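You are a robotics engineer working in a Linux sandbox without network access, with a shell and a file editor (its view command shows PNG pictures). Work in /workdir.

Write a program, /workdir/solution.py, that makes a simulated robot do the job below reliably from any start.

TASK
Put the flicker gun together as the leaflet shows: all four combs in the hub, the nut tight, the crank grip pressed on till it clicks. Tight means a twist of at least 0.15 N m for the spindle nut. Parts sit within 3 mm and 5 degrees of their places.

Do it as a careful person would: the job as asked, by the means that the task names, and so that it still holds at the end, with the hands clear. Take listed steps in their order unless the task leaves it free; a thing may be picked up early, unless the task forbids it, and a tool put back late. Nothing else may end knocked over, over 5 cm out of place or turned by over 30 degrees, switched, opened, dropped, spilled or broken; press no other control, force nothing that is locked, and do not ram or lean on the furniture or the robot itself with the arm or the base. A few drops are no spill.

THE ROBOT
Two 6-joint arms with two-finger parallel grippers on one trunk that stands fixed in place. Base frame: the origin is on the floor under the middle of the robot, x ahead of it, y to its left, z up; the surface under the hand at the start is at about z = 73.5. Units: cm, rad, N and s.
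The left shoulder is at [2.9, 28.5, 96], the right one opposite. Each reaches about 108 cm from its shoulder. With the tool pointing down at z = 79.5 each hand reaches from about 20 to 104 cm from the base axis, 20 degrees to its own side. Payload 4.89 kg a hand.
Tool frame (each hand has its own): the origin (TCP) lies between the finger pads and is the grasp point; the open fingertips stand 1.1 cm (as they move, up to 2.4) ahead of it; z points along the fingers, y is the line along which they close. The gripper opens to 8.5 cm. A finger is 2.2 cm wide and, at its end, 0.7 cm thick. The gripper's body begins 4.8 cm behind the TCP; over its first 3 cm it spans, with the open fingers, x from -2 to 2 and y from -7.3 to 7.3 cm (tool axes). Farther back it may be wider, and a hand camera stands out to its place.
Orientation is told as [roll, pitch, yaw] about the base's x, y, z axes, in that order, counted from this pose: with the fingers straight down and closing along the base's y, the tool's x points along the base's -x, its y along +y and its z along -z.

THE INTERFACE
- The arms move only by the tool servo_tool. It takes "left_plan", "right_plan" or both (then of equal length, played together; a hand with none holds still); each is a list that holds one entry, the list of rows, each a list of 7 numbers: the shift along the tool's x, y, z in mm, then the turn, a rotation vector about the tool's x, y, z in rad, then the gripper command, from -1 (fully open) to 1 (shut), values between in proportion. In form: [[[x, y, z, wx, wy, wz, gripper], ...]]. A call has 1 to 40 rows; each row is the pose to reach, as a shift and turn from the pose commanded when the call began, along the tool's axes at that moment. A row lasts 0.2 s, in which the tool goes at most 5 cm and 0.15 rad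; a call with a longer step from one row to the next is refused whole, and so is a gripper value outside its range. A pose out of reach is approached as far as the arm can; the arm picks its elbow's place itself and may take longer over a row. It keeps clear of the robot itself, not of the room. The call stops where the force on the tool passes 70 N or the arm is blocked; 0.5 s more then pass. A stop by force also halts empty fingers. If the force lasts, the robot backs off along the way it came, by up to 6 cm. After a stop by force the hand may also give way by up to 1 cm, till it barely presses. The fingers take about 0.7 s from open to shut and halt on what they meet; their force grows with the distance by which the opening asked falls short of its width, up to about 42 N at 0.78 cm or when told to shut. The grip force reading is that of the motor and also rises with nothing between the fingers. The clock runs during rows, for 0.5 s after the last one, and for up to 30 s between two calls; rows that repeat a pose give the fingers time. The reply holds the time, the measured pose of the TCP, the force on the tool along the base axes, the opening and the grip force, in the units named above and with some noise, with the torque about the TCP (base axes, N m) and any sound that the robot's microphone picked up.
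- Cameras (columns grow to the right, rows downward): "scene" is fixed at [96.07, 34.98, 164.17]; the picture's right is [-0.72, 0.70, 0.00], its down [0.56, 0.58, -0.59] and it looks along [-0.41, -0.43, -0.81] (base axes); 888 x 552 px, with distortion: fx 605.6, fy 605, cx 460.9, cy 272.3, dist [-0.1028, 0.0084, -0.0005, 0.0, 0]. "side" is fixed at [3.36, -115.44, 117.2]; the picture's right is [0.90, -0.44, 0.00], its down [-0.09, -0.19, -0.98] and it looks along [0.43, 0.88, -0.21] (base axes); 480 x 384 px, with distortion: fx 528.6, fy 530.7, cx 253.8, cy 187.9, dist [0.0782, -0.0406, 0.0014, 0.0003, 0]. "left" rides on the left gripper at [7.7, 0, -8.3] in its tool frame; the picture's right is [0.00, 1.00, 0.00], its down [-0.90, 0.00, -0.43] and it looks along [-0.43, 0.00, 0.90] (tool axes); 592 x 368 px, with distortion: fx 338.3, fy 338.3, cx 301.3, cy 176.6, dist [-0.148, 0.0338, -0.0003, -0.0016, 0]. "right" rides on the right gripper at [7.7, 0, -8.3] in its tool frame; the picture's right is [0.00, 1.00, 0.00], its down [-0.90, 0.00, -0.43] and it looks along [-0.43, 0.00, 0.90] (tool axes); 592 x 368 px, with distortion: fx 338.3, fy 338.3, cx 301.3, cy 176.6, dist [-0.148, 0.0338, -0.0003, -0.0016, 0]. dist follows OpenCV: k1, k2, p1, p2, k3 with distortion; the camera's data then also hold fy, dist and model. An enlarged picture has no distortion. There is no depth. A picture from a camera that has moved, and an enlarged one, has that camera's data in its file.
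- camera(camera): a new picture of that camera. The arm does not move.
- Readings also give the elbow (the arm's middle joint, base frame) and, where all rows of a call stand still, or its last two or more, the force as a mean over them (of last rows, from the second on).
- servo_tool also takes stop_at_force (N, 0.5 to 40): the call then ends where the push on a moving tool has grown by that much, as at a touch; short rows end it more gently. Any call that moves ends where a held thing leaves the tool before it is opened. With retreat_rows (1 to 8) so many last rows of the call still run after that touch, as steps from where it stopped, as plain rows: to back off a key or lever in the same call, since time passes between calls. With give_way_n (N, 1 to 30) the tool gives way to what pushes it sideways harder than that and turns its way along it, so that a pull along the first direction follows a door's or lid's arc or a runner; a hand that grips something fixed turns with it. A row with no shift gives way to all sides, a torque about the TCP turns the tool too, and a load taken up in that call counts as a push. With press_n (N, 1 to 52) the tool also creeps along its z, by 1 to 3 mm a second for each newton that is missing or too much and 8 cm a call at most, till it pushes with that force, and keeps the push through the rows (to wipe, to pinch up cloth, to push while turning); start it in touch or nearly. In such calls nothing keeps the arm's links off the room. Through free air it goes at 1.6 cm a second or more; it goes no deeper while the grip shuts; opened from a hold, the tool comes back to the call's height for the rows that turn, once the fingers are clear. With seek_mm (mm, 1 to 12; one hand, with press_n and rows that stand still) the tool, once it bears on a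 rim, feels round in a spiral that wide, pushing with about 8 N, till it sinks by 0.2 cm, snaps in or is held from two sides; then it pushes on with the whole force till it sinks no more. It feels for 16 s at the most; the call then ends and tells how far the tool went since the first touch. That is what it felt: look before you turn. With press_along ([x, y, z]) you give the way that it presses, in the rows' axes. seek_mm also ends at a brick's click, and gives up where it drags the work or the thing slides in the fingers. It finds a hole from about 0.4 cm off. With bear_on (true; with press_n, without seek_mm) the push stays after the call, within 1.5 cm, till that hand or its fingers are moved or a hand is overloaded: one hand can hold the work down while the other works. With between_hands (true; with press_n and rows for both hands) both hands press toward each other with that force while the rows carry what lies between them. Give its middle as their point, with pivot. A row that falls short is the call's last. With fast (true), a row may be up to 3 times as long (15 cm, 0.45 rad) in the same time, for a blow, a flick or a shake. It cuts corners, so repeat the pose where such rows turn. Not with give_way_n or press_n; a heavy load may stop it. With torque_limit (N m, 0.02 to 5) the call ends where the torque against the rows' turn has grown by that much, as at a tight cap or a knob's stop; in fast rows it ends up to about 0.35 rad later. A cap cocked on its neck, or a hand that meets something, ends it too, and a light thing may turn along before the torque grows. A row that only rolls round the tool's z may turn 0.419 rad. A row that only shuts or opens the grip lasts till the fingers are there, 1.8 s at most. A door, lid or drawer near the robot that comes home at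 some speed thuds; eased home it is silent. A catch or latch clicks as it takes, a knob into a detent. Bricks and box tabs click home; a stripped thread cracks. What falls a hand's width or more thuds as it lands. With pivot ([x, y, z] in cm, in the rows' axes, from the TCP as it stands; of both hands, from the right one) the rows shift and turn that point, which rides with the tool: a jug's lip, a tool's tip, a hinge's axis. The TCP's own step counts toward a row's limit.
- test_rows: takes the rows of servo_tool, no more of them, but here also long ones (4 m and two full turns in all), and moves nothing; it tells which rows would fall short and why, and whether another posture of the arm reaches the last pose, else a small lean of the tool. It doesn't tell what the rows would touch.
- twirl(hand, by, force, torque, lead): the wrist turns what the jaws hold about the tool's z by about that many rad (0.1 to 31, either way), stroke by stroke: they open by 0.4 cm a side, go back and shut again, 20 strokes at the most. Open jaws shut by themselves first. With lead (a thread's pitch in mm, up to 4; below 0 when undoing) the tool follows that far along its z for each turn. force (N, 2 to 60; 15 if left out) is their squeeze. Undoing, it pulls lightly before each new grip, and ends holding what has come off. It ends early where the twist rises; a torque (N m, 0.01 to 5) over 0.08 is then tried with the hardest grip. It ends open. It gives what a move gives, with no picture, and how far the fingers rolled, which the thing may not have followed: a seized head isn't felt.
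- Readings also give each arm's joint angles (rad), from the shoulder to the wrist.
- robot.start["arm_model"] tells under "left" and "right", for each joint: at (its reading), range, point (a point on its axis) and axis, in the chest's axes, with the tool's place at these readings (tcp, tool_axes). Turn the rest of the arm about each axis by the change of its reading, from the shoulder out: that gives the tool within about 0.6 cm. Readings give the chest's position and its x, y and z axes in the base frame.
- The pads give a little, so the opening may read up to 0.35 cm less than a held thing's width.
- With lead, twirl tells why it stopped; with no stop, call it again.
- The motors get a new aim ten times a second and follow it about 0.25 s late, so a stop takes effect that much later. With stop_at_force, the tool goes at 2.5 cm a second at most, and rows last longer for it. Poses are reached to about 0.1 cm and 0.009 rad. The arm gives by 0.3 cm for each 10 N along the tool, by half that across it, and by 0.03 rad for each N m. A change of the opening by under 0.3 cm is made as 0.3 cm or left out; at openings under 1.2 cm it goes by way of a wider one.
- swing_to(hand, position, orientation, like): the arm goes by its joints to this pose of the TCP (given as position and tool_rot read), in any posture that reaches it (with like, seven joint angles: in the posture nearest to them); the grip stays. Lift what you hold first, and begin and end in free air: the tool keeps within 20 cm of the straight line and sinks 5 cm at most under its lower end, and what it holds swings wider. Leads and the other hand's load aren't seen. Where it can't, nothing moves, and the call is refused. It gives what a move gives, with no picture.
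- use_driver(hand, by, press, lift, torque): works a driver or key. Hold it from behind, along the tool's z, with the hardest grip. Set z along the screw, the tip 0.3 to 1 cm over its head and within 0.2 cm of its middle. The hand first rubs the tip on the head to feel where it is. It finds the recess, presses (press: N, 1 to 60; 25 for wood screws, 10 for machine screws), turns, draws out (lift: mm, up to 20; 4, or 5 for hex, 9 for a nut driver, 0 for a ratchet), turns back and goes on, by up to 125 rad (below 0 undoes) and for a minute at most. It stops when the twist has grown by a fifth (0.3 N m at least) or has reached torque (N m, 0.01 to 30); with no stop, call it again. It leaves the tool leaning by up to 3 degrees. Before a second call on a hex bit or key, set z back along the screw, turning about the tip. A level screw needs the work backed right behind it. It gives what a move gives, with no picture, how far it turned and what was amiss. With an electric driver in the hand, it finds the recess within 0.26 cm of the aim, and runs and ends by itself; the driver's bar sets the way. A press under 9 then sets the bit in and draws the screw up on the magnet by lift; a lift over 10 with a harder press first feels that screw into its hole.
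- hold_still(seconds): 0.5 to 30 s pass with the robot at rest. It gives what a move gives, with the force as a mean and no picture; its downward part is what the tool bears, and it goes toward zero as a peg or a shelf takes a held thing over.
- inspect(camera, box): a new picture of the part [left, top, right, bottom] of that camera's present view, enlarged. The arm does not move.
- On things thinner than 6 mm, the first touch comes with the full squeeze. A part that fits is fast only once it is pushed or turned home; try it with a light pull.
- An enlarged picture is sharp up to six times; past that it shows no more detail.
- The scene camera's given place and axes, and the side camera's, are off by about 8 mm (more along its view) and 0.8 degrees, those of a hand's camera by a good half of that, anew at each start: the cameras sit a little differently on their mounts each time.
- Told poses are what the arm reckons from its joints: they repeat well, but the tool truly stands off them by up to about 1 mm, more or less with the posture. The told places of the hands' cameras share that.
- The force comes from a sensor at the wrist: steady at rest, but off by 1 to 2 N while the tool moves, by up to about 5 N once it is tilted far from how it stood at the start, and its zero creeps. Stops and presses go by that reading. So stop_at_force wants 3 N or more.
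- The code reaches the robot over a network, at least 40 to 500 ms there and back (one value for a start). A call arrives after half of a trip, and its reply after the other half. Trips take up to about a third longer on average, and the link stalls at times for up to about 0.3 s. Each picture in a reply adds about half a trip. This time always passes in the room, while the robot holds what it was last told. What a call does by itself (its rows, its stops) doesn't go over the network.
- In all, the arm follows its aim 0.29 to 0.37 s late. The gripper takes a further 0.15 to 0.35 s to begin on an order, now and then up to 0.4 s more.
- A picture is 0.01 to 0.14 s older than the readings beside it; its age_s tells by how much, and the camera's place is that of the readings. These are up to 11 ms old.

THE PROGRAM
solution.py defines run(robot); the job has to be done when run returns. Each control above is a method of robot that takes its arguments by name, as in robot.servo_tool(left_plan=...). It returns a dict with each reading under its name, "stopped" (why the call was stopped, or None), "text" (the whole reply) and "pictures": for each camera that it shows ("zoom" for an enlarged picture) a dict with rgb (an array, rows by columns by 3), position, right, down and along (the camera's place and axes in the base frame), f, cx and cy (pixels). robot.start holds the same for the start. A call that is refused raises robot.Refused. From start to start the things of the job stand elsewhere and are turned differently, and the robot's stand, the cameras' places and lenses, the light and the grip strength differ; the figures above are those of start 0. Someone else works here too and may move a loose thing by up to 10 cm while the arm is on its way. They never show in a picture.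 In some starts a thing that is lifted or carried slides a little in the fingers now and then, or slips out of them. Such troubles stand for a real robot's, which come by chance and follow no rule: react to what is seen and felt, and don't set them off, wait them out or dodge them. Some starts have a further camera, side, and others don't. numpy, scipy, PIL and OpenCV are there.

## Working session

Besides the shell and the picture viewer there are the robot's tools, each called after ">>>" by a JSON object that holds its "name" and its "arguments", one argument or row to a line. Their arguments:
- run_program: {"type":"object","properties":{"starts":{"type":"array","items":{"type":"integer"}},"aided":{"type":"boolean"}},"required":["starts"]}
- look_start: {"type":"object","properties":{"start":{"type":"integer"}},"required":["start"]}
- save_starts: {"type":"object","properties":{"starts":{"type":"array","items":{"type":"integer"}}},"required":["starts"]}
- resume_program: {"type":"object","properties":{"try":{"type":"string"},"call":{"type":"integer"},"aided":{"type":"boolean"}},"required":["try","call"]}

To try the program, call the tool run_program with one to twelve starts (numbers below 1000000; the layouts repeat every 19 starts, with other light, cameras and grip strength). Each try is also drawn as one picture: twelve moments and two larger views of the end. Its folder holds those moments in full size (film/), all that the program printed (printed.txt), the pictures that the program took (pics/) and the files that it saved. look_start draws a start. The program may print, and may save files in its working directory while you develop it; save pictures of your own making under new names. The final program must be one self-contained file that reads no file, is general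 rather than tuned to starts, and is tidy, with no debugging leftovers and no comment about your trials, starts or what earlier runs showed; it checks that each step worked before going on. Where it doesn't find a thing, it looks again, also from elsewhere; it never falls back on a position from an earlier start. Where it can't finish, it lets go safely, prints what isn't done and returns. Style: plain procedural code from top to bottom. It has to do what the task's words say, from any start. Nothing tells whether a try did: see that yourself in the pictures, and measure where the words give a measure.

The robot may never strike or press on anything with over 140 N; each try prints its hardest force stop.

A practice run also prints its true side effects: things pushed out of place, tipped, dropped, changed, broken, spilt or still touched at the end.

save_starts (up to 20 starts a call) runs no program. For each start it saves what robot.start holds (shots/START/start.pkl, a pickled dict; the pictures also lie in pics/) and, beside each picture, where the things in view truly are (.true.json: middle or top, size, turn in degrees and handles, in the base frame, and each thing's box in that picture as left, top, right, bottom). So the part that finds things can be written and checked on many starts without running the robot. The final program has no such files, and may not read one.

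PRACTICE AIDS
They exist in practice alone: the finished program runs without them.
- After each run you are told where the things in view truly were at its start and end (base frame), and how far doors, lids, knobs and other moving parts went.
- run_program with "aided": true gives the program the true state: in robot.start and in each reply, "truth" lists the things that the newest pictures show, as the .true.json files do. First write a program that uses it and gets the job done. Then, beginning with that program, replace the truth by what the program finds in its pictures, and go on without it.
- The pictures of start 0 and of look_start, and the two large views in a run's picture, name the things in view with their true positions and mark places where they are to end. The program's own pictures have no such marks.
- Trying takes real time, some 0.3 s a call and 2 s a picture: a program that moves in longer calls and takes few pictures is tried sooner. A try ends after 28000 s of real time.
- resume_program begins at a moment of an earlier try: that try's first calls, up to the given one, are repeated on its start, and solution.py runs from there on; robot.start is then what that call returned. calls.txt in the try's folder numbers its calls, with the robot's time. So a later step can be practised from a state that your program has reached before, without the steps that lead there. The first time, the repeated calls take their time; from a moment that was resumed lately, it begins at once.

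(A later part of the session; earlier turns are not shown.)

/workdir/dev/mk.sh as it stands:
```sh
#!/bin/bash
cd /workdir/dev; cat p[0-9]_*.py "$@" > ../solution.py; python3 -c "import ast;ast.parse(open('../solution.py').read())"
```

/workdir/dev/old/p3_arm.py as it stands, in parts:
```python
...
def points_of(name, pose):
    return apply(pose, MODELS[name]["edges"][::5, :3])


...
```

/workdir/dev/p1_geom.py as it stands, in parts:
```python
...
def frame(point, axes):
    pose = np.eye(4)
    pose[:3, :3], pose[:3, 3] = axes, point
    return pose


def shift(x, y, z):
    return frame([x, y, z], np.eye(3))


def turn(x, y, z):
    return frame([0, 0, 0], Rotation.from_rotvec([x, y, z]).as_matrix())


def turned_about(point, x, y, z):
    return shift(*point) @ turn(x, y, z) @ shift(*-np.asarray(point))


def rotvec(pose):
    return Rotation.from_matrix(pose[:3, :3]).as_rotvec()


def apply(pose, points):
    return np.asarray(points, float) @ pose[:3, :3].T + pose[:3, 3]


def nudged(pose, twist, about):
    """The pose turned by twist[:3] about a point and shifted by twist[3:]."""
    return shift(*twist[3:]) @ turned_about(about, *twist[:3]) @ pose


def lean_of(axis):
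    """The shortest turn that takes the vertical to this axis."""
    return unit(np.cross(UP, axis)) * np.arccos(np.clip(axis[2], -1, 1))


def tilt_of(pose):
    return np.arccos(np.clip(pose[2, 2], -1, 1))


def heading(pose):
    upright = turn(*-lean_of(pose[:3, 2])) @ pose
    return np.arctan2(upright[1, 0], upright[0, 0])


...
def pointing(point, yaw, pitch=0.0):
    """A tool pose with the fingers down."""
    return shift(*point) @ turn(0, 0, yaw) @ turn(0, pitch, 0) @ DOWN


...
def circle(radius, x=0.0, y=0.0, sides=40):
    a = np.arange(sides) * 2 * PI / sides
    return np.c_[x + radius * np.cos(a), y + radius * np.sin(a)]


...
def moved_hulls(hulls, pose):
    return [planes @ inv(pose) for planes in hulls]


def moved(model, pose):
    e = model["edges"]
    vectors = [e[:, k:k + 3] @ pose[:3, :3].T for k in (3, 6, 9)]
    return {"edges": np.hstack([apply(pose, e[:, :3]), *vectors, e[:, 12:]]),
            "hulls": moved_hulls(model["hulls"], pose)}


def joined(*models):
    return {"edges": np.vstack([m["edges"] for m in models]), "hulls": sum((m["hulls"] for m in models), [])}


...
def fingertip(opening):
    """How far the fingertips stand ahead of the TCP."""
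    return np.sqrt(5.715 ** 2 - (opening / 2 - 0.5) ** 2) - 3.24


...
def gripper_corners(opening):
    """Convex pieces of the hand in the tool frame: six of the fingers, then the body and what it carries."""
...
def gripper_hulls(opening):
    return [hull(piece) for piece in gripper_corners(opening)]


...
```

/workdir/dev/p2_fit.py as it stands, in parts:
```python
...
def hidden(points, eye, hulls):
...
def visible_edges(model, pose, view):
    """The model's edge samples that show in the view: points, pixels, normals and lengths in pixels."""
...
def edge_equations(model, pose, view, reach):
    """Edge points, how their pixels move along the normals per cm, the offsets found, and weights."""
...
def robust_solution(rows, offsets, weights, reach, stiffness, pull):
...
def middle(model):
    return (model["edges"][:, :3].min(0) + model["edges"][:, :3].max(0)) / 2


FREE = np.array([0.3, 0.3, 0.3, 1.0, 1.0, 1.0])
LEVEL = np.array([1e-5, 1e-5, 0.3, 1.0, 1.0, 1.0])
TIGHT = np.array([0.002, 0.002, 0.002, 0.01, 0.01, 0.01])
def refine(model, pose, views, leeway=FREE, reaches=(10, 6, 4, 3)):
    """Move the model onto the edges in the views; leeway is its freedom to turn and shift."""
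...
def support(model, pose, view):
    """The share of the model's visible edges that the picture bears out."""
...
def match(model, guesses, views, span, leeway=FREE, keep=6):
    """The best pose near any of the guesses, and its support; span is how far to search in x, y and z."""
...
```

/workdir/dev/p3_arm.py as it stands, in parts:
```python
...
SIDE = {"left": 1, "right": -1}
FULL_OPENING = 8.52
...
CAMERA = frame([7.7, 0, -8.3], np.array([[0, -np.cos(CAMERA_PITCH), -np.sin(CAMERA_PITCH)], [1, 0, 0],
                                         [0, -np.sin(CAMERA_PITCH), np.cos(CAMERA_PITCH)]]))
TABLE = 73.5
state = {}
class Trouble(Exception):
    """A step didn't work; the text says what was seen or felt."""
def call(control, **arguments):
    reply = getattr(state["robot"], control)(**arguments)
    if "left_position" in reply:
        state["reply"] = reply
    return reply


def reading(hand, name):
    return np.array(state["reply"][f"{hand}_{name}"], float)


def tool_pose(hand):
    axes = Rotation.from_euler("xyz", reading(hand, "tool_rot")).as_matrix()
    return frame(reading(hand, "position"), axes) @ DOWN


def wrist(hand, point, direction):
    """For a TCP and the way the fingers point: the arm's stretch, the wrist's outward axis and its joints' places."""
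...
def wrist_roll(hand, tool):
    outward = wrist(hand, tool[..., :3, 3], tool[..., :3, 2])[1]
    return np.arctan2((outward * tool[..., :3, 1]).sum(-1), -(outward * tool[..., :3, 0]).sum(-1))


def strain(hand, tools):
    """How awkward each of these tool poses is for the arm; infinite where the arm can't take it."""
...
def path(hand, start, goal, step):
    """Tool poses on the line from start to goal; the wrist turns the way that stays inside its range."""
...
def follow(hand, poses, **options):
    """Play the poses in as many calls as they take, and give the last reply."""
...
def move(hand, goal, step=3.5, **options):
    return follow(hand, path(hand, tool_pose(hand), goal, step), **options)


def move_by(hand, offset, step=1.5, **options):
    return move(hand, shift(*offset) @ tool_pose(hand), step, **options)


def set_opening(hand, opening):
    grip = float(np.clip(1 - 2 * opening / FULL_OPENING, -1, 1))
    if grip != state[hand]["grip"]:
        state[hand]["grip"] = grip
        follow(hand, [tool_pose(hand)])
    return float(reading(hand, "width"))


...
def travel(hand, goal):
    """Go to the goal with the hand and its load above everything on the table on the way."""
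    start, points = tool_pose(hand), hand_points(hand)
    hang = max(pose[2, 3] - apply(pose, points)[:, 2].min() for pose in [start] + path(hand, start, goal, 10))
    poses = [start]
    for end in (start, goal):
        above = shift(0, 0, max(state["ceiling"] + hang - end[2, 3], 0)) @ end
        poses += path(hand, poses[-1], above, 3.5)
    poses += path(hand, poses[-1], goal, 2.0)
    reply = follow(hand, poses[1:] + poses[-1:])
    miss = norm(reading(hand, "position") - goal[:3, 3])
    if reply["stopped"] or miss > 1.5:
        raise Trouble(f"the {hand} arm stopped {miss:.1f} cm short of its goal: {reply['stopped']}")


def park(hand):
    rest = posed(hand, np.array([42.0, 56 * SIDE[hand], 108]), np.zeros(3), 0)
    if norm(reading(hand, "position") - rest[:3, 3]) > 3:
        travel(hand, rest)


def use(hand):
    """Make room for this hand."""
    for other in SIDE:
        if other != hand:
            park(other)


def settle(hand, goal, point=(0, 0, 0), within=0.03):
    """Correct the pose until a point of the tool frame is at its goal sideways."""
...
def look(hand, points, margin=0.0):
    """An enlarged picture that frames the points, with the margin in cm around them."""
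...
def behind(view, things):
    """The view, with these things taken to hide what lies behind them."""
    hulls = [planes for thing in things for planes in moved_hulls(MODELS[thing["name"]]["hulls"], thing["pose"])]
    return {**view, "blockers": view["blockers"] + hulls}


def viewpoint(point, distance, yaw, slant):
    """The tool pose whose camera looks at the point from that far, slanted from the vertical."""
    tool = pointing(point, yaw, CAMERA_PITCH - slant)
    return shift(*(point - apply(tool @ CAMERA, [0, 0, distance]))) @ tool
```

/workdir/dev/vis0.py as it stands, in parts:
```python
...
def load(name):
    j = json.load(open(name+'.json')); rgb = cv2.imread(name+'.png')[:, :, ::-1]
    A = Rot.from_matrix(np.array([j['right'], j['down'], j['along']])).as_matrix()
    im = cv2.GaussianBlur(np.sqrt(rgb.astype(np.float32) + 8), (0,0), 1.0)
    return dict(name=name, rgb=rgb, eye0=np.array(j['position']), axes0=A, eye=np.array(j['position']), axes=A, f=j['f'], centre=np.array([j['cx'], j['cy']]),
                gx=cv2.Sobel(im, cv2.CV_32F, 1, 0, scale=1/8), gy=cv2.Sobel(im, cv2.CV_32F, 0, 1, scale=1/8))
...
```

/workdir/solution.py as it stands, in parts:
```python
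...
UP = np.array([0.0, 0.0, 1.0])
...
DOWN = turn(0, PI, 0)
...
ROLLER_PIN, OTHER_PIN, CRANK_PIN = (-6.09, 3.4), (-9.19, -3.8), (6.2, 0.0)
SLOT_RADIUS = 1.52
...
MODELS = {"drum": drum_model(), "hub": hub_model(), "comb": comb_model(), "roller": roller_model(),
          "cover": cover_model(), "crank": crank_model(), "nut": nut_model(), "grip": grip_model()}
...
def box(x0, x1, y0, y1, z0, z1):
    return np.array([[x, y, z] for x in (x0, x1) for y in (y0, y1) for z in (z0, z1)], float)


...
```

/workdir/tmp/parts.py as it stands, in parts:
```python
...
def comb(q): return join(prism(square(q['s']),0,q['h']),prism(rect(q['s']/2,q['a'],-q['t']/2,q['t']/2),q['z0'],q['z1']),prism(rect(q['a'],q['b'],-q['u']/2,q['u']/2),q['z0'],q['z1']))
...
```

```bash
cd /workdir/dev; cat > p4_plan.py <<'E'
# ---------------------------------------------------------------- choosing grasps and viewpoints
# A thing is a dict with its name and pose. The parts fitted so far have their poses in the drum's frame.

def gun_parts():
    fitted = [{"name": part["name"], "pose": state["drum"] @ part["pose"]} for part in state["fitted"]]
    return [{"name": "drum", "pose": state["drum"]}] + fitted


def other_things(thing):
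    return gun_parts() + [other for other in state["loose"] if other is not thing]


def centre_of(thing):
    return apply(thing["pose"], middle(MODELS[thing["name"]]))


def floor_under(points, margin=0.15):
    on_board = (np.abs(apply(inv(state["board"]), points)[..., :2]) < BOARD_OUTLINE[2] + margin).all(-1)
    return state["board"][2, 3] - BOARD_THICKNESS * ~on_board


def obstacles(things):
    """Points that fill the things, the board's fittings, whatever was bumped into, and the leaflet's place."""
    fittings = MODELS["board"]["edges"][:, :3]
    points = np.vstack([apply(thing["pose"], MODELS[thing["name"]]["edges"][:, :3]) for thing in things]
                       + [apply(state["board"], fittings[fittings[:, 2] > 0.1])] + state["felt"])
    points = points[np.argsort(-points[:, 2])]
    tops = points[np.unique(np.round(points[:, :2] / 0.3), axis=0, return_index=True)[1]]
    columns = np.vstack([tops - depth * UP for depth in range(18)])
    leaflet = [[20 + x, y, 1.5 * x] for x in np.arange(0, 19, 1.5) for y in range(-45, 46, 3)]
    return np.vstack([columns[columns[:, 2] > state["board"][2, 3] - 0.5], apply(state["board"], leaflet)])


def gap(points, hulls):
    return min((points @ planes[:, :3].T + planes[:, 3]).max(1).min(initial=9) for planes in hulls)


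def crowding(hand, tool, openings, cloud, least=0.2):
    """How tight it is for the hand at this pose; infinite where it would touch something."""
    corners = apply(tool, np.vstack([piece for opening in openings for piece in gripper_corners(opening)]))
    if (corners[:, 2] - floor_under(corners)).min() < least - 0.05:
        return np.inf
    local = apply(inv(tool), cloud)
    local = local[(np.abs(local - [2, 0, -8]) < [11, 10, 13]).all(1)]
    joints = wrist(hand, tool[:3, 3], tool[:3, 2])[2]
    room = min(*(gap(local, gripper_hulls(opening)) for opening in openings),
               norm(cloud[::4, None] - joints, axis=2).min() - 8.5)
    return np.inf if room < least else 0.8 * max(1 + least - room, 0) ** 2


# For each part: its width between the pads, the opening to take it with, the lowest place on it for a
# fingertip, the steepest pitch of the hand on it, and the holds, best first. A hold is the point (x, z)
# that the fingers close on and how far their tips pass it.
GRASPS = {"hub": (5.0, 6.6, 0, 1.1, [(0, 7.0, 1.1)]),
          "comb": (0.2, 2.0, 0, 0.55, [(2.4, 7.2, 1.2), (3.1, 7.5, 0.9), (3.7, 7.7, 0.7)]),
          "roller": (1.8, 3.4, 0, 1.1, [(0, 7.2, 1.2), (0, 6.5, 0.2)]),
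          "cover": (3.4, 5.2, 0.45, 0.3, [(0, 1.2, 0.65), (0, 1.2, 0.45)]),
          "crank": (2.7, 4.4, 0.1, 0.4, [(0, 0.9, 0.6), (1.8, 0.7, 0.4), (0, 1.2, 0.3)]),
          "nut": (2.6, 4.2, 0.1, 1.1, [(0, 1.1, 0.65), (0, 1.1, 0.4), (0, 1.2, 0.25)]),
          "grip": (3.1, 4.7, 0, 1.1, [(0, 3.7, 1.1), (0, 3.7, 0.75), (0, 3.8, 0.4)])}


@lru_cache(None)
def holds_on(name):
    """Tool poses in the part's frame, closing along its y, that leave the part itself clear; and their costs."""
    width, opening, lowest, steepest, holds = GRASPS[name]
    poses, costs = [], []
    for rank, (x, z, depth) in enumerate(holds):
        for pitch in 0.09 * np.arange(-(steepest // 0.09), steepest // 0.09 + 1):
            for yaw in (0, PI) if name in ("comb", "crank") else (0,):
                pose = pointing([x, 0, z], yaw, pitch) @ shift(0, 0, depth - fingertip(width))
                body = apply(inv(pose), MODELS[name]["edges"][:, :3])
                if (apply(pose, gripper_corners(width)[0])[:, 2].min() > lowest
                        and gap(body, gripper_hulls(opening)) > 0.25):
                    poses.append(pose)
                    costs.append(0.5 * rank + (3.0 if name == "comb" and yaw else 0))
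    return np.array(poses), np.array(costs)


def grasps_on(thing):
    poses, costs = holds_on(thing["name"])
    if thing["name"] in ("comb", "crank"):
        return poses, costs
    upward = thing["pose"][2, :3]
    spins = [turn(0, 0, np.arctan2(upward[1], upward[0]) + k * PI / 12) for k in range(24)]
    return np.concatenate([spin @ poses for spin in spins]), np.tile(costs, 24)


def plan(thing, seats, rise, favourite, square_on=False):
    """The easiest hand, grasp and seat for moving the thing, or None. It comes down on a seat from rise above it."""
    width, opening = GRASPS[thing["name"]][:2]
    grasps, costs = grasps_on(thing)
    picks, puts = thing["pose"] @ grasps, np.array(seats)[:, None] @ grasps
    costs = costs + np.where(np.abs(picks[:, 2, 1]) > 0.45, np.inf, 8 * picks[:, 2, 1] ** 2 * (tilt_of(thing["pose"]) > 0.6))
    if square_on:
        costs = np.where(grasps[:, 2, 2] < -0.9999, costs, np.inf)
    cloud, best, least = obstacles(other_things(thing)), None, np.inf
    for hand in sorted(SIDE, key=lambda side: side != favourite):
        totals = (costs + 0.6 * (hand != favourite) + strain(hand, shift(0, 0, 2) @ picks)
                  + strain(hand, shift(0, 0, rise) @ puts))
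        at_pick, looked_at = {}, 0
        for index in np.argsort(totals, axis=None):
            seat, grasp = np.unravel_index(index, totals.shape)
            if totals[seat, grasp] >= least or looked_at > 600:
                break
            if grasp not in at_pick:
                at_pick[grasp] = crowding(hand, picks[grasp], (width, opening), cloud)
            total = totals[seat, grasp] + at_pick[grasp]
            if total < least:
                looked_at += 1
                total += crowding(hand, puts[seat, grasp], (width, width + 1.1), cloud)
            if total < least:
                best, least = (hand, grasps[grasp], int(seat)), total
    return best


def viewpoints(hand, points, distance, slants, things):
    """Tool poses, well apart, from which the camera has a clear view of the points."""
    centre, cloud, chosen = points.mean(0), obstacles(things), []
    hulls = behind({"blockers": []}, things)["blockers"]
    choices = [(yaw, slant, far) for yaw in np.arange(16) * PI / 8 for slant in (0.15, 0.3, 0.45, 0.6, 0.75, 0.9)
               for far in (1, 1.25, 1.6)]
    tools = np.array([viewpoint(centre, distance * far, yaw, slant) for yaw, slant, far in choices])
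    _, slant, far = np.transpose(choices)
    effort = strain(hand, tools) + 3 * (far - 1) + 0.1 * np.abs(wrist_roll(hand, tools) - wrist_roll(hand, tool_pose(hand)))
    for wanted in slants:
        costs = effort + 8 * (slant - wanted) ** 2
        for tool in chosen:
            apart = Rotation.from_matrix((inv(tool) @ tools)[:, :3, :3]).magnitude()
            costs = costs + 2 * np.maximum(1.6 - apart, 0) ** 2
        best, least = None, np.inf
        for index in np.argsort(costs):
            if costs[index] >= least:
                break
            cost = costs[index] + crowding(hand, tools[index], (FULL_OPENING,), cloud, 2.0)
            if cost < least:
                cost += 6 * hidden(points[::len(points) // 30 + 1], (tools[index] @ CAMERA)[:3, 3], hulls).mean()
            if cost < least:
                best, least = tools[index], cost
        if best is None:
            raise Trouble(f"the {hand} camera can't be brought to look at {centre.round()}")
        chosen.append(best)
    return chosen


def nearer_hand(point):
    return min(SIDE, key=lambda hand: norm(point - state[hand]["shoulder"]))


E
cat > p5_see.py <<'E'
# ---------------------------------------------------------------- finding things

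def resting_guesses(name, centre):
    """The ways in which the thing may stand or lie with its middle at this point."""
    yaws = np.arange(24) * PI / 12
    standing = {"hub": yaws[:6], "roller": yaws[:1], "nut": yaws[:1], "grip": yaws[:1]}.get(name, yaws)
    turns = [turn(0, 0, yaw) for yaw in standing]
    if name in ("hub", "roller", "nut", "grip"):
        turns += [turn(0, 0, yaw) @ turn(0, PI / 2, 0) for yaw in (yaws if name in ("grip", "nut") else yaws[:12])]
    if name == "nut":
        turns += [turn(0, 0, yaw) @ turn(0, 0.7, 0) for yaw in yaws[::2]]
    return [shift(*centre) @ way @ shift(*-middle(MODELS[name])) for way in turns]


def search(name, guesses, views, span):
    """Match the guesses, then try tipped and spun versions of the best one for as long as that helps."""
    model = MODELS[name]
    pose, quality = match(model, guesses, views, span)
    twists = [(0.2, 0, 0), (-0.2, 0, 0), (0, 0.2, 0), (0, -0.2, 0), (0, 0, 0)]
    twists += [(0, 0, k * PI / 12) for k in range(1, 6) if name == "hub"]
    for _ in range(3):
        other, better = match(model, [pose @ turned_about(middle(model), *twist) for twist in twists], views,
                              (0.6, 0.6, 0.6), keep=len(twists))
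        gain = better - quality
        if gain > 0:
            pose, quality = other, better
        if gain < 0.02:
            break
    return pose, quality


def examine(hand, thing):
    """Look at a loose thing from close by, correct its pose, and give the views."""
    name, centre = thing["name"], centre_of(thing)
    radius = norm(MODELS[name]["edges"][:, :3] - middle(MODELS[name]), axis=1).max()
    others, views = other_things(thing), []
    set_opening(hand, FULL_OPENING)
    for tool in viewpoints(hand, points_of(name, thing["pose"]), max(19, 2.2 * radius), (0.6, 0.5), others):
        travel(hand, tool)
        views.append(behind(look(hand, centre, radius + 1.5), others))
    pose, quality = search(name, resting_guesses(name, centre) + [thing["pose"]], views, (2.2, 2.2, 1.5))
    if quality < 0.4:
        raise Trouble(f"the {name} isn't seen where it was")
    thing["pose"] = pose
    return views


def calibrate(hand):
    """Find how the camera sits on the hand, and the drum's pose, from views all round the drum."""
    model, drum, views = MODELS["drum"], state["drum"], []
    points = points_of("drum", drum)
    use(hand)
    for tool in viewpoints(hand, points[points[:, 2] > drum[2, 3] + 8], 26, (0.75, 0.3, 0.3, 0.15), gun_parts() + state["loose"]):
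        travel(hand, tool)
        views.append(look(hand, points, 1.2))
    seen = [match(model, [drum], [view], (2.5, 2.5, 0), np.array([0.01, 0.01, 0.1, 1, 1, 1]))[0] for view in views]
    mount = state[hand]["mount"]
    for reach in (3, 3, 3, 3, 2):
        rows, offsets, weights = [], [], []
        for view, own in zip(views, seen):
            points, slopes, found, weight = edge_equations(model, own, view, reach)
            camera = view["tool"] @ mount
            change = view["camera"] @ inv(camera) @ drum @ inv(own)
            offsets.append(found - (slopes * (apply(change, points) - points)).sum(1))
            rows.append(np.c_[np.cross(points - drum[:3, 3], slopes), slopes,
                              -np.cross(points - camera[:3, 3], slopes) @ camera[:3, :3], -slopes @ camera[:3, :3]])
            weights.append(weight)
        rows, offsets, weights = np.vstack(rows), np.concatenate(offsets), np.concatenate(weights)
        stiffness = 1 / np.r_[LEVEL, FREE] ** 2
        step = robust_solution(rows, offsets, weights, max(reach, np.abs(offsets).mean() * 5), stiffness, np.zeros(12))
        drum = nudged(drum, step[:6], drum[:3, 3])
        mount = mount @ shift(*step[9:]) @ turn(*step[6:9])
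    if min(support(model, drum, {**view, "camera": view["tool"] @ mount}) for view in views) < 0.4:
        raise Trouble(f"the {hand} camera's views of the drum don't agree")
    state[hand]["mount"] = mount
    state.update(drum=drum, looked_with=hand)


def gun_model():
    return joined(MODELS["drum"], *[moved(MODELS[part["name"]], part["pose"]) for part in state["fitted"]])


def held_things(hand, view):
    held = state[hand]["held"]
    return [{"name": held["name"], "pose": view["tool"] @ held["pose"]}] if held else []


def inspect_gun(hand):
    """Measure the drum's pose afresh, and give the views."""
    model, views = gun_model(), []
    points = apply(state["drum"], model["edges"][::5, :3])
    use(hand)
    if not state[hand]["held"]:
        set_opening(hand, FULL_OPENING)
    for tool in viewpoints(hand, points[points[:, 2] > state["drum"][2, 3] + 8], 26, (0.35, 0.6), other_things(None)):
        travel(hand, tool)
        view = look(hand, points, 0.8)
        views.append(behind(view, held_things(hand, view)))
    drum, quality = match(model, [state["drum"] @ turn(0, 0, yaw) for yaw in (0, -0.1, 0.1)], views, (1.5, 1.5, 0), LEVEL, 2)
    if quality < 0.35:
        raise Trouble("the drum isn't seen where it was")
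    state.update(drum=drum, looked_with=hand)
    return views


def measure_part(index, views):
    """The pose in the drum's frame that the views show for a fitted part, and its support."""
    parts = gun_parts()
    part = parts.pop(index + 1)
    pose, quality = match(MODELS[part["name"]], [part["pose"]], [behind(view, parts) for view in views], (0.2, 0.2, 0.8))
    return inv(state["drum"]) @ pose, quality


E
cat > p6_job.py <<'E'
# ---------------------------------------------------------------- taking and fitting parts

STEPS = ["hub", "comb", "comb", "comb", "comb", "roller", "cover", "crank", "nut", "grip"]
# Heights above its seat at which a part first meets something on its way down.
ENTRIES = {"hub": (13.2, 12.0), "comb": (8.4,), "roller": (9.7,), "cover": (4.6, 3.4, 1.1), "crank": (2.9, 1.7),
           "nut": (1.1,), "grip": (1.2,)}


def fitted(name):
    return [part["pose"] for part in state["fitted"] if part["name"] == name]


def seats_for(name):
    """Every pose in the drum's frame that the part may take in the gun."""
    quarters = [turn(0, 0, k * PI / 2) for k in range(4)]
    spins = [turn(0, 0, k * PI / 12) for k in range(24)]
    if name == "hub":
        return [shift(0, 0, 0.3) @ quarter for quarter in quarters]
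    if name == "comb":
        slots = [fitted("hub")[0] @ quarter @ shift(SLOT_RADIUS, 0, 0) for quarter in quarters]
        return [slot for slot in slots if all(norm(slot[:3, 3] - comb[:3, 3]) > 1 for comb in fitted("comb"))]
    if name == "roller":
        return [shift(*ROLLER_PIN, 0.3) @ spin for spin in spins]
    if name == "cover":
        return [shift(0, 0, 8.9)]
    if name == "crank":
        return [shift(0, 0, 10.6)]
    if name == "nut":
        return [shift(0, 0, 12.4) @ spin for spin in spins]
    return [fitted("crank")[0] @ shift(*CRANK_PIN, 1.0) @ spin for spin in spins]


def lower(hand, depth, slow_at, force):
    """Go straight down, gently near the depths at which a touch is expected, until the force has grown."""
    depths = [0.0]
    while depths[-1] < depth:
        gentle = any(-0.5 < depths[-1] - touch < 0.25 for touch in slow_at)
        depths.append(min(depths[-1] + (0.07 if gentle else 0.3), depth))
    start = tool_pose(hand)
    return follow(hand, [shift(0, 0, -d) @ start for d in depths[1:]], stop_at_force=force)["stopped"]


def check_width(hand, name):
    if abs(reading(hand, "width") - GRASPS[name][0]) > (0.12 if name == "comb" else 0.4):
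        raise Trouble(f"the fingers read {reading(hand, 'width')} cm, so they don't hold the {name} properly")


def take(hand, thing, grasp, views):
    name, model = thing["name"], MODELS[thing["name"]]
    set_opening(hand, GRASPS[name][1])
    travel(hand, shift(0, 0, 5) @ thing["pose"] @ grasp)
    view = behind(look(hand, points_of(name, thing["pose"]), 0.8), other_things(thing))
    if match(model, [thing["pose"]], [view], (0, 0, 0), TIGHT * 5)[1] < 0.25:
        raise Trouble(f"the {name} is no longer where it was seen")
    pose = thing["pose"] = refine(model, thing["pose"], views + [view], FREE, (6, 4, 3))
    goal = pose @ grasp
    move(hand, shift(0, 0, 2.4) @ goal, 1.0, stop_at_force=8)
    settle(hand, shift(0, 0, 2.4) @ goal, within=0.06)
    depth = tool_pose(hand)[2, 3] - goal[2, 3]
    if lower(hand, depth, (depth - 0.4, depth), 5):
        if tool_pose(hand)[2, 3] - goal[2, 3] > 0.3:
            pads = gripper_corners(GRASPS[name][1])
            state["felt"].append(apply(tool_pose(hand), np.vstack([pads[0][1::2], pads[3][1::2]])))
            move_by(hand, (0, 0, 4))
            raise Trouble(f"a finger met something beside the {name}")
        move_by(hand, (0, 0, 0.1))
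    set_opening(hand, 0)
    in_hand = inv(tool_pose(hand)) @ pose
    pinch = apply(in_hand @ grasp, [0, 0, 1.5])
    state[hand]["held"] = {"name": name, "pose": shift(0, -pinch[1], 0) @ in_hand, "from": thing}
    check_width(hand, name)
    move_by(hand, (0, 0, 2.5), 0.4)
    check_width(hand, name)


def check_hold(hand):
    """Look at the held part, and follow it if it has slid or turned between the pads."""
    held = state[hand]["held"]
    name, model = held["name"], MODELS[held["name"]]
    check_width(hand, name)
    view = look(hand, points_of(name, tool_pose(hand) @ held["pose"]), 0.8)
    view.update(camera=state[hand]["mount"], blockers=moved_hulls(view["blockers"], inv(view["tool"])))
    kept = refine(model, held["pose"], [view], TIGHT, (6, 4, 3))
    guesses = [turned_about([0, 0, 1.3], 0, angle, 0) @ held["pose"] for angle in np.linspace(-0.3, 0.3, 13)]
    slid, quality = match(model, guesses, [view], (1.0, 0, 1.5), np.array([0.005, 0.1, 0.005, 0.3, 0.02, 0.3]))
    held["pose"] = slid if quality > support(model, kept, view) + 0.08 else kept


def check_seat(hand, seat):
    """Look at the seat past the held part, and correct the drum's pose by what shows there."""
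    model, place = gun_model(), apply(state["drum"] @ seat, [0, 0, ENTRIES[state[hand]["held"]["name"]][-1]])
    view = look(hand, place, 4.0)
    view = behind(view, held_things(hand, view))
    if visible_edges(model, state["drum"], view)[3].sum() < 200:
        return
    drum, quality = match(model, [state["drum"]], [view], (0.3, 0.3, 0), np.array([1e-5, 1e-5, 0.002, 0.1, 0.1, 0.003]))
    if quality < 0.25:
        raise Trouble("the gun isn't seen where it was")
    state["drum"] = drum


def height_over(hand, seat):
    return (inv(seat) @ tool_pose(hand) @ state[hand]["held"]["pose"])[2, 3]


def insert(hand, seat, entries, home):
    """Slide the held part down to within home of the seat; where it catches, lift it and try a little aside."""
    in_hand = state[hand]["held"]["pose"]
    rings = [(0, 0)] + [(0.09 * ring, k * PI / (3 * ring)) for ring in (1, 2) for k in range(6 * ring)]
    height = entries[0] + 0.3
    move(hand, seat @ shift(0, 0, height + 0.3) @ inv(in_hand), 1.0, stop_at_force=8)
    for count, (radius, angle) in enumerate(rings):
        aim = seat @ shift(radius * np.cos(angle), radius * np.sin(angle), height) @ turn(0, 0, 0.03 * (0, 1, -1)[count % 3])
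        settle(hand, aim @ inv(in_hand), in_hand[:3, 3])
        while True:
            before = height_over(hand, seat)
            lower(hand, before + 0.4, [before - entry for entry in (*entries, home, 0)], 6)
            height = height_over(hand, seat)
            if height < home:
                return
            if before - height < 0.12:
                break
        height += 0.25
        move_by(hand, (0, 0, 0.25))
    raise Trouble(f"the {state[hand]['held']['name']} catches {height:.1f} cm above its seat")


def release(hand):
    set_opening(hand, GRASPS[state[hand]["held"]["name"]][0] + 1.1)
    state[hand]["held"] = None
    move_by(hand, (0, 0, 4), 1.0)


def screw_on(hand, seat):
    for _ in range(8):
        reply = call("twirl", hand=hand, by=12, force=20, lead=1.0, torque=0.25)
        state[hand]["grip"] = None
        if "torque" in str(reply["stopped"]):
            return
    raise Trouble("the nut doesn't come tight")


def press_on(hand, seat):
    for force in (15, 30, 42, 52):
        reply = follow(hand, [tool_pose(hand)] * 8, press_n=force, press_along=(-tool_pose(hand)[2, :3]).tolist())
        if "click" in reply["text"]:
            return
    raise Trouble("the grip doesn't click on")


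def fit(hand, seat):
    """Carry the held part to its seat (in the drum's frame) and put it on."""
    name = state[hand]["held"]["name"]
    above = state["drum"] @ seat
    above[2, 3] = max(state["ceiling"], above[2, 3] + ENTRIES[name][0] + 2)
    travel(hand, above @ inv(state[hand]["held"]["pose"]))
    check_hold(hand)
    check_seat(hand, seat)
    insert(hand, state["drum"] @ seat, ENTRIES[name], {"nut": 0.9, "grip": 0.7}.get(name, 0.2))
    if name == "nut":
        screw_on(hand, seat)
    if name == "grip":
        press_on(hand, seat)
    release(hand)


def install(name):
    thing = max((thing for thing in state["loose"] if thing["name"] == name), key=lambda thing: thing["pose"][0, 3])
    rise = ENTRIES[name][0] + 0.5
    hand = nearer_hand(centre_of(thing))
    for _ in range(2):
        use(hand)
        if state["looked_with"] != hand:
            inspect_gun(hand)
        views = examine(hand, thing)
        seats = seats_for(name)
        choice = plan(thing, [state["drum"] @ seat for seat in seats], rise, hand, name == "nut")
        if choice is None:
            raise Trouble(f"no grasp on the {name} lets it be fitted")
        if choice[0] == hand:
            break
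        hand = choice[0]
    take(hand, thing, choice[1], views)
    state["loose"] = [other for other in state["loose"] if other is not thing]
    fit(hand, seats[choice[2]])
    part = {"name": name, "pose": seats[choice[2]]}
    state["fitted"].append(part)
    state["ceiling"] = max(points_of(thing["name"], thing["pose"])[:, 2].max() for thing in gun_parts()) + 1.5
    pose, quality = measure_part(len(state["fitted"]) - 1, inspect_gun(hand))
    if name in ("hub", "cover", "crank"):
        part["pose"] = shift(pose[0, 3], pose[1, 3], part["pose"][2, 3]) @ turn(0, 0, heading(pose))


def begin(robot):
    state.update(robot=robot, reply=robot.start, ceiling=TABLE + 16, loose=[], fitted=[], felt=[], looked_with=None)
    for hand in SIDE:
        lens = robot.camera(camera=hand)["pictures"][hand]
        state[hand] = {"grip": None, "held": None, "mount": CAMERA, "lens": lens,
                       "shoulder": np.array([6.0, 42.0 * SIDE[hand], 96.0])}
        set_opening(hand, FULL_OPENING)


E
python3 - <<'E'
s=open('p3_arm.py').read()
s=s.replace('''    poses += path(hand, poses[-1], goal, 2.0)
    reply = follow(hand, poses[1:] + poses[-1:])
''','''    reply = follow(hand, poses[1:] + poses[-1:])
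    if not reply["stopped"] and above[2, 3] > goal[2, 3] + 0.1:
        reply = move(hand, goal, 1.0, stop_at_force=12)
''')
open('p3_arm.py','w').write(s)
E
cat > dbg.py <<'E'
import pickle, time, json, sys
DBG = {'n': 0, 't0': time.time(), 'tag': 'x', 'last': []}
NAMES = {'slotted hub':'hub','spring comb':'comb','flick roller':'roller','side cover':'cover','crank':'crank','spindle nut':'nut','crank grip':'grip','gun drum':'drum','flicker gun work board':'board'}
def fmt(T):
    return '[%.2f %.2f %.2f] lean %.1f %.1f head %.1f' % (*T[:3, 3], *np.degrees(lean_of(T[:3, 2]))[:2], np.degrees(heading(T)))
def log(*a): print('[%.0f|%.0f|c%d]' % (state['reply']['t'], time.time()-DBG['t0'], DBG.get('calls', 0)), *a)
def true_things(reply=None):
    t = (reply or state['reply']).get('truth') or []
    return t['things'] if isinstance(t, dict) else t
def tr(name): return [(t['centre'], t['yaw'], t['tilt']) for t in true_things() if NAMES.get(t['name']) == name]
def status(hand):
    r = state['reply']
    return 'F %s M %s w %s %s' % (r[hand+'_ft_force'], r[hand+'_wrist_torque'], r[hand+'_width'], [l[:150] for l in r['text'].split('\n') if not l.startswith(('left', 'right', 'chest', 't:'))])
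def wrapped(f):
    name = f.__name__[2:]; inner = globals()[name]
    globals()[name] = lambda *a, **k: f(inner, *a, **k)
@wrapped
def w_call(inner, control, **k):
    r = inner(control, **k); DBG['calls'] = DBG.get('calls', 0) + 1
    extra = [l for l in r['text'].split('\n') if not l.startswith(('left', 'right', 'chest', 't:'))]
    if control != 'inspect' and extra and not (len(extra) == 1 and 'changed by as much' in extra[0]): log('   >', control, [l[:200] for l in extra], k.get('press_n', ''))
    return r
@wrapped
def w_look(inner, hand, *a, **k):
    v = inner(hand, *a, **k); DBG['n'] += 1
    caller = sys._getframe(2).f_code.co_name
    v['id'] = 'v%03d_%s_%s' % (DBG['n'], DBG['tag'], caller)
    keep = {k: x for k, x in v.items() if isinstance(k, str) and k not in ('gx', 'gy')}
    keep.update(hand=hand, truth=true_things(), mount=state[hand]['mount'], held=state[hand]['held'], drum=state.get('drum'), fitted=state['fitted'], loose=state['loose'], width=float(reading(hand, 'width')))
    pickle.dump(keep, open(v['id'] + '.pkl', 'wb'))
    return v
@wrapped
def w_match(inner, model, guesses, views, *a, **k):
    pose, q = inner(model, guesses, views, *a, **k)
    caller = sys._getframe(2).f_code.co_name
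    name = next((n for n, m in MODELS.items() if m is model), 'gun')
    if caller in ('check_hold', 'check_seat', 'take', 'inspect_gun', 'measure_part'):
        log('  ', caller, name, 'q %.2f' % q, 'change', fmt(inv(guesses[len(guesses)//2 if caller == 'check_hold' else 0]) @ pose), views[-1]['id'][:4])
    if caller != 'calibrate':
        for v in views:
            im = np.ascontiguousarray(v['rgb'][:, :, ::-1])
            for x, y in visible_edges(model, pose, v)[1]: cv2.circle(im, (int(x*16), int(y*16)), 11, (0, 255, 0), -1, cv2.LINE_AA, 4)
            cv2.imwrite(v['id'] + ('_part' if caller == 'measure_part' else '') + '.jpg', im)
    return pose, q
@wrapped
def w_search(inner, name, *a, **k):
    pose, q = inner(name, *a, **k); log('   search', name, 'q %.2f' % q, fmt(pose), 'centre', apply(pose, middle(MODELS[name])).round(2), 'true', tr(name)[:4], a[1][-1]['id'][:4]); return pose, q
@wrapped
def w_plan(inner, thing, seats, rise, *a, **k):
    t = time.process_time(); r = inner(thing, seats, rise, *a, **k)
    if r is None: log('   plan none'); return r
    def d(T): return 'tilt %.0f stretch %.1f roll %.2f' % (np.degrees(np.arccos(min(1, -T[2,2]))), wrist(r[0], T[:3,3], T[:3,2])[0], wrist_roll(r[0], T))
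    log('   plan', r[0], 'grasp', fmt(r[1] @ DOWN), 'seat', r[2], '| pick', d(thing['pose'] @ r[1]), '| put', d(shift(0,0,rise) @ seats[r[2]] @ r[1]), 'cpu %.1f' % (time.process_time()-t)); return r
@wrapped
def w_lower(inner, hand, depth, slow, force):
    r = inner(hand, depth, slow, force); held = state[hand]['held']
    where = fmt(inv(DBG['seat']) @ tool_pose(hand) @ held['pose']) if held and 'seat' in DBG else reading(hand, 'position')
    log('   lower', bool(r), where, status(hand).split(" ['stopped")[0]); return r
@wrapped
def w_insert(inner, hand, seat, *a, **k):
    DBG['seat'] = seat; return inner(hand, seat, *a, **k)
@wrapped
def w_check_hold(inner, hand):
    was = state[hand]['held']['pose']; r = inner(hand); log('   hold taken', fmt(inv(was) @ state[hand]['held']['pose']), 'w', reading(hand, 'width'), tr(state[hand]['held']['name'])[:1], 'believed', centre_of({'name': state[hand]['held']['name'], 'pose': tool_pose(hand) @ state[hand]['held']['pose']}).round(2)); return r
@wrapped
def w_calibrate(inner, hand):
    inner(hand); m = inv(CAMERA) @ state[hand]['mount']; log('calibrated', hand, m[:3,3].round(2), np.degrees(rotvec(m)).round(2), 'drum', fmt(state['drum']), tr('drum'))
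@wrapped
def w_install(inner, name):
    DBG['tag'] = name; save_state(); log('==', name); r = inner(name); log('   true', tr(name), tr('drum')); return r
def save_state():
    keep = {k: v for k, v in state.items() if k not in ('robot', 'reply')}
    pickle.dump(keep, open('state_c%d.pkl' % DBG.get('calls', 0), 'wb'))
def true_pose(t):
    n = NAMES[t['name']]; c = np.array(t['centre']); R = turn(0, 0, np.radians(t['yaw'] + (90 if n in ('cover', 'drum', 'board') else 0)))
    if n == 'board': return shift(c[0], c[1], 74.4) @ R
    if n == 'drum': return shift(*c) @ R @ shift(1.6, 2.6, -6.7)
    return shift(*c) @ R @ shift(*-middle(MODELS[n]))
def aided_survey():
    seen = {}
    for hand, ys in (('right', (-42, -2)), ('left', (40,))):
        use(hand)
        for k, y in enumerate(ys):
            for x in (40, 63, 86)[::-1 if k else 1]:
                point = np.array([x, y, TABLE + 2.0])
                tool = viewpoint(point + [7, 0, 0], 46, 0, 0.2 if x < 50 else 0.35 if x < 80 else 0.6)
                travel(hand, tool)
                look(hand, point + box(-14, 14, -25, 25, 0, 0))
                for t in true_things(): seen[t['name'], tuple(t['centre'])] = t
    for t in seen.values():
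        n = NAMES[t['name']]
        if n in ('drum', 'board'): state[n] = true_pose(t)
        else: state['loose'].append({'name': n, 'pose': shift(0.4, -0.3, 0) @ true_pose(t)})
    log('survey', [(t['name'], centre_of(t).round(1).tolist()) for t in state['loose']])
E
cat > t4.py <<'E'
def run(robot):
    begin(robot); aided_survey()
    for hand in ('left', 'right'): calibrate(hand)
    for name in STEPS: install(name)
    for hand in SIDE: park(hand)
    log('end')
E
cat > ../tmp/plan_test.py <<'E'
import glob
for _f in sorted(glob.glob('/workdir/dev/p[0-9]_*.py')): exec(open(_f).read())
exec(open('/workdir/dev/dbg.py').read())
print({n: len(holds_on(n)[0]) for n in GRASPS})
for s in map(int, sys.argv[1:]):
    st=pickle.load(open(f'/workdir/shots/{s}/start.pkl','rb'))
    state.update(reply=st, loose=[], fitted=[], felt=[])
    for h in SIDE: state[h]={'shoulder':np.array([6.0, 42.0 * SIDE[h], 96.0])}
    seen={(t['name'],tuple(t['centre'])):t for f in glob.glob(f'/workdir/shots/{s}/pics/*.true.json') for t in json.load(open(f))['things']}
    for t in seen.values():
        n=NAMES[t['name']]
        if n in('drum','board'): state[n]=true_pose(t)
        else:
            p=true_pose(t)
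            if t['tilt']>30: p=p@turned_about(middle(MODELS[n]),0,np.radians(t['tilt']),0)
            state['loose'].append({'name':n,'pose':p})
    print('start',s)
    for name in STEPS:
        c=[t for t in state['loose'] if t['name']==name]
        if not c: print('missing',name); continue
        thing=max(c,key=lambda t:t['pose'][0,3]); h=nearer_hand(centre_of(thing)); seats=seats_for(name)
        t0=time.process_time(); viewpoints(h, points_of(name,thing['pose']),19,(0.6,0.5),other_things(thing)); print(name,'vp %.1f'%(time.process_time()-t0),end='')
        r=plan(thing,[state['drum']@x for x in seats],ENTRIES[name][0]+0.5,h,name=='nut')
        state['loose']=[o for o in state['loose'] if o is not thing]; state['fitted'].append({'name':name,'pose':seats[r[2] if r else 0]})
E
cd ..; python3 tmp/plan_test.py 4 15 13 | sed 's/\[0|[0-9]*|c0\]//'
```

```text
{'hub': 25, 'comb': 78, 'roller': 50, 'cover': 10, 'crank': 38, 'nut': 45, 'grip': 75}
start 4
hub vp 0.0    plan right grasp [0.16 0.09 8.00] lean -5.2 8.9 head -150.0 seat 2 | pick tilt 10 stretch 58.0 roll -0.10 | put tilt 10 stretch 79.3 roll -0.05 cpu 0.1
comb vp 0.0    plan right grasp [3.24 0.00 9.05] lean 0.0 5.2 head 0.0 seat 1 | pick tilt 5 stretch 77.6 roll 1.73 | put tilt 5 stretch 79.2 roll 1.97 cpu 0.1
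comb vp 0.0    plan right grasp [3.24 0.00 9.05] lean 0.0 5.2 head 0.0 seat 0 | pick tilt 5 stretch 74.7 roll 1.59 | put tilt 5 stretch 77.5 roll -2.63 cpu 0.1
comb vp 0.0    plan right grasp [2.68 0.00 9.00] lean 0.0 -15.5 head 0.0 seat 0 | pick tilt 15 stretch 74.0 roll 1.87 | put tilt 15 stretch 80.8 roll 0.47 cpu 0.1
comb vp 0.0    plan right grasp [2.55 0.00 8.96] lean 0.0 -20.6 head 0.0 seat 0 | pick tilt 21 stretch 70.2 roll 1.75 | put tilt 21 stretch 80.0 roll -1.12 cpu 0.1
roller vp 0.0    plan right grasp [-0.00 -0.23 8.44] lean 10.3 -0.0 head 90.0 seat 23 | pick tilt 10 stretch 53.5 roll 0.12 | put tilt 10 stretch 76.6 roll -0.80 cpu 1.9
cover vp 0.0    plan left grasp [-0.00 -0.00 2.90] lean 0.0 -0.0 head 60.0 seat 0 | pick tilt 0 stretch 70.3 roll -1.19 | put tilt 0 stretch 72.3 roll -1.27 cpu 0.1
crank vp 0.0    plan left grasp [-0.00 0.00 2.71] lean 0.0 -0.0 head 0.0 seat 0 | pick tilt 0 stretch 47.4 roll -0.45 | put tilt 0 stretch 72.2 roll -0.23 cpu 0.0
nut vp 0.0    plan left grasp [-0.00 -0.00 2.87] lean 0.0 -0.0 head 30.0 seat 21 | pick tilt 0 stretch 57.6 roll 0.98 | put tilt 0 stretch 72.2 roll 0.03 cpu 0.4
grip vp 0.0    plan right grasp [-1.07 0.00 4.92] lean -0.0 -41.3 head -0.0 seat 2 | pick tilt 41 stretch 65.8 roll 0.49 | put tilt 41 stretch 71.4 roll -0.07 cpu 0.1
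start 15
hub vp 0.0    plan right grasp [0.00 0.00 8.01] lean -0.0 0.0 head -90.0 seat 1 | pick tilt 0 stretch 56.0 roll -0.16 | put tilt 0 stretch 74.6 roll 0.25 cpu 0.0
comb vp 0.0    plan right grasp [3.10 0.00 9.06] lean 0.0 -0.0 head 0.0 seat 3 | pick tilt 0 stretch 73.9 roll 1.52 | put tilt 0 stretch 77.5 roll 0.24 cpu 0.1
comb vp 0.0    plan right grasp [3.10 0.00 9.06] lean 0.0 -0.0 head 0.0 seat 0 | pick tilt 0 stretch 73.4 roll 1.38 | put tilt 0 stretch 75.3 roll -1.26 cpu 0.1
comb vp 0.0    plan right grasp [3.10 0.00 9.06] lean 0.0 -0.0 head 0.0 seat 1 | pick tilt 0 stretch 66.4 roll 1.52 | put tilt 0 stretch 71.7 roll 1.77 cpu 0.1
comb vp 0.0    plan right grasp [2.96 0.00 9.05] lean 0.0 -5.2 head 0.0 seat 0 | pick tilt 5 stretch 65.8 roll 1.39 | put tilt 5 stretch 71.6 roll -2.88 cpu 0.1
roller vp 0.0    plan right grasp [-0.00 -0.00 8.46] lean 0.0 -0.0 head 75.0 seat 15 | pick tilt 0 stretch 54.7 roll 0.07 | put tilt 0 stretch 69.7 roll 1.36 cpu 1.7
cover vp 0.0    plan left grasp [-0.11 0.11 2.89] lean -3.6 -3.6 head -45.0 seat 0 | pick tilt 5 stretch 72.4 roll -1.34 | put tilt 5 stretch 79.2 roll 0.34 cpu 0.0
crank vp 0.0    plan left grasp [-0.38 0.00 3.28] lean -0.0 -10.3 head 180.0 seat 0 | pick tilt 10 stretch 61.1 roll -0.13 | put tilt 10 stretch 77.6 roll 2.67 cpu 0.0
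nut vp 0.0    plan none
grip vp 0.0    plan right grasp [-1.07 0.00 4.92] lean -0.0 -41.3 head 180.0 seat 7 | pick tilt 41 stretch 30.6 roll -0.17 | put tilt 41 stretch 77.7 roll 1.28 cpu 0.1
start 13
hub vp 0.0    plan right grasp [-0.67 0.00 7.76] lean -0.0 -41.3 head 180.0 seat 0 | pick tilt 49 stretch 31.9 roll -0.07 | put tilt 41 stretch 63.4 roll -2.71 cpu 0.0
comb vp 0.0    plan right grasp [3.10 0.00 9.06] lean 0.0 -0.0 head 0.0 seat 3 | pick tilt 0 stretch 72.0 roll 1.71 | put tilt 0 stretch 73.8 roll 1.96 cpu 0.1
comb vp 0.0    plan right grasp [2.96 0.00 9.05] lean 0.0 -5.2 head 0.0 seat 0 | pick tilt 5 stretch 69.7 roll 1.59 | put tilt 5 stretch 78.0 roll 0.43 cpu 0.1
comb vp 0.0    plan right grasp [2.96 0.00 9.05] lean 0.0 -5.2 head 0.0 seat 0 | pick tilt 5 stretch 65.7 roll 1.75 | put tilt 5 stretch 77.5 roll -1.10 cpu 0.1
comb vp 0.0    plan right grasp [2.96 0.00 9.05] lean 0.0 -5.2 head 0.0 seat 0 | pick tilt 5 stretch 62.3 roll 1.59 | put tilt 5 stretch 74.7 roll -2.69 cpu 0.1
roller vp 0.0    plan right grasp [-0.00 -0.00 8.46] lean 0.0 -0.0 head 90.0 seat 0 | pick tilt 0 stretch 51.8 roll 0.04 | put tilt 0 stretch 73.7 roll -1.05 cpu 1.9
cover vp 0.0    plan left grasp [-0.00 0.00 2.90] lean -0.0 -0.0 head -45.0 seat 0 | pick tilt 0 stretch 60.7 roll -1.05 | put tilt 0 stretch 69.9 roll 0.48 cpu 0.1
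crank vp 0.0    plan left grasp [-0.00 0.00 2.71] lean 0.0 -0.0 head 0.0 seat 0 | pick tilt 0 stretch 36.2 roll 0.40 | put tilt 0 stretch 69.8 roll -0.31 cpu 0.0
nut vp 0.0    plan left grasp [-0.00 -0.00 2.87] lean 0.0 -0.0 head 90.0 seat 17 | pick tilt 0 stretch 47.5 roll 1.38 | put tilt 0 stretch 69.9 roll -0.04 cpu 0.3
grip vp 0.0    plan right grasp [-1.07 0.00 4.92] lean -0.0 -41.3 head -0.0 seat 2 | pick tilt 41 stretch 41.3 roll 1.36 | put tilt 41 stretch 64.4 roll -0.10 cpu 0.1
```

```bash
cd /workdir; dev/mk.sh dbg.py t4.py
```

```text
(no output)
```

>>> {"name": "run_program", "arguments": {
  "starts": [4,13],
  "aided": true
}}

```text
start 4: the program crashed; ended at 33 s after 24 calls; force stops 0; side effects: none; picture: runs/009_start4/film.png
truly, at the start (base frame, cm): slotted hub middle [70.4, -7.6, 78.6], turned 173.0 degrees; spring comb middle [82.0, -11.8, 78.5], turned -90.0 degrees; spring comb middle [82.0, -23.8, 78.5], turned -90.0 degrees; spring comb middle [89.5, -11.8, 78.5], turned -90.0 degrees; spring comb middle [89.5, -23.8, 78.5], turned -90.0 degrees; flick roller middle [71.0, -21.0, 78.6], turned -90.0 degrees; side cover middle [85.5, 36.2, 76.0], turned -76.0 degrees; crank middle [66.5, 35.5, 76.2], turned 31.0 degrees; spindle nut middle [72.2, 23.8, 75.2], turned -90.0 degrees; crank grip middle [67.7, -26.6, 75.8], turned -43.0 degrees; gun drum middle [78.9, 8.4, 81.1], turned -90.0 degrees; flicker gun work board middle [80.0, 11.0, 74.9], turned -90.0 degrees
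truly, at the end (base frame, cm): slotted hub middle [70.4, -7.6, 78.6], turned 173.0 degrees; spring comb middle [82.0, -11.8, 78.5], turned -90.0 degrees; spring comb middle [82.0, -23.8, 78.5], turned -90.0 degrees; spring comb middle [89.5, -11.8, 78.5], turned -90.0 degrees; spring comb middle [89.5, -23.8, 78.5], turned -90.0 degrees; flick roller middle [71.0, -21.0, 78.6], turned -90.0 degrees; side cover middle [85.5, 36.2, 76.0], turned -76.0 degrees; crank middle [66.5, 35.5, 76.2], turned 31.0 degrees; spindle nut middle [72.2, 23.8, 75.2], turned -90.0 degrees; crank grip middle [67.7, -26.6, 75.8], turned -43.0 degrees; gun drum middle [78.9, 8.4, 81.1], turned -90.0 degrees; flicker gun work board middle [80.0, 11.0, 74.9], turned -90.0 degrees
Traceback (most recent call last):
  File "solution.py", line 1197, in run
    begin(robot); aided_survey()
                  ~~~~~~~~~~~~^^
  File "solution.py", line 1192, in aided_survey
    n = NAMES[t['name']]
        ~~~~~^^^^^^^^^^^
KeyError: 'leaflet'

start 13: the program crashed; ended at 34 s after 24 calls; force stops 0; side effects: none; picture: runs/009_start13/film.png
truly, at the start (base frame, cm): slotted hub middle [66.2, -46.1, 76.0], turned 167.0 degrees; spring comb middle [77.0, -16.8, 78.5], turned -90.0 degrees; spring comb middle [77.0, -28.8, 78.5], turned -90.0 degrees; spring comb middle [84.5, -16.9, 78.5], turned -90.0 degrees; spring comb middle [84.5, -28.9, 78.5], turned -90.0 degrees; flick roller middle [66.0, -26.0, 78.6], turned -90.0 degrees; side cover middle [77.8, 32.9, 76.0], turned 20.0 degrees; crank middle [55.6, 31.7, 75.3], turned -18.0 degrees; spindle nut middle [63.4, 29.7, 75.2], turned -168.0 degrees; crank grip middle [62.9, -33.2, 75.8], turned -105.0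 degrees; gun drum middle [73.9, 3.4, 81.1], turned -90.0 degrees; flicker gun work board middle [75.0, 6.0, 74.9], turned -90.0 degrees
truly, at the end (base frame, cm): slotted hub middle [66.2, -46.1, 76.0], turned 167.0 degrees; spring comb middle [77.0, -16.8, 78.5], turned -90.0 degrees; spring comb middle [77.0, -28.8, 78.5], turned -90.0 degrees; spring comb middle [84.5, -16.9, 78.5], turned -90.0 degrees; spring comb middle [84.5, -28.9, 78.5], turned -90.0 degrees; flick roller middle [66.0, -26.0, 78.6], turned -90.0 degrees; side cover middle [77.8, 32.9, 76.0], turned 20.0 degrees; crank middle [55.6, 31.7, 75.3], turned -18.0 degrees; spindle nut middle [63.4, 29.7, 75.2], turned -168.0 degrees; crank grip middle [62.9, -33.2, 75.8], turned -105.0 degrees
Traceback (most recent call last):
  File "solution.py", line 1197, in run
    begin(robot); aided_survey()
                  ~~~~~~~~~~~~^^
  File "solution.py", line 1192, in aided_survey
    n = NAMES[t['name']]
        ~~~~~^^^^^^^^^^^
KeyError: 'leaflet'
```

```bash
ls /workdir/runs
```

```text
002_start17
003_start17
004_start17
005_start17
006_start1
007_start1
008_start1
009_start13
009_start4
```

```bash
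cd /workdir; python3 - <<'E'
s=open('dev/dbg.py').read()
s=s.replace("""        n = NAMES[t['name']]
        if n in ('drum', 'board'): state""","""        n = NAMES.get(t['name'])
        if n is None: log('other', t); continue
        if n in ('drum', 'board'): state""")
open('dev/dbg.py','w').write(s)
E
dev/mk.sh dbg.py t4.py
```

```text
(no output)
```

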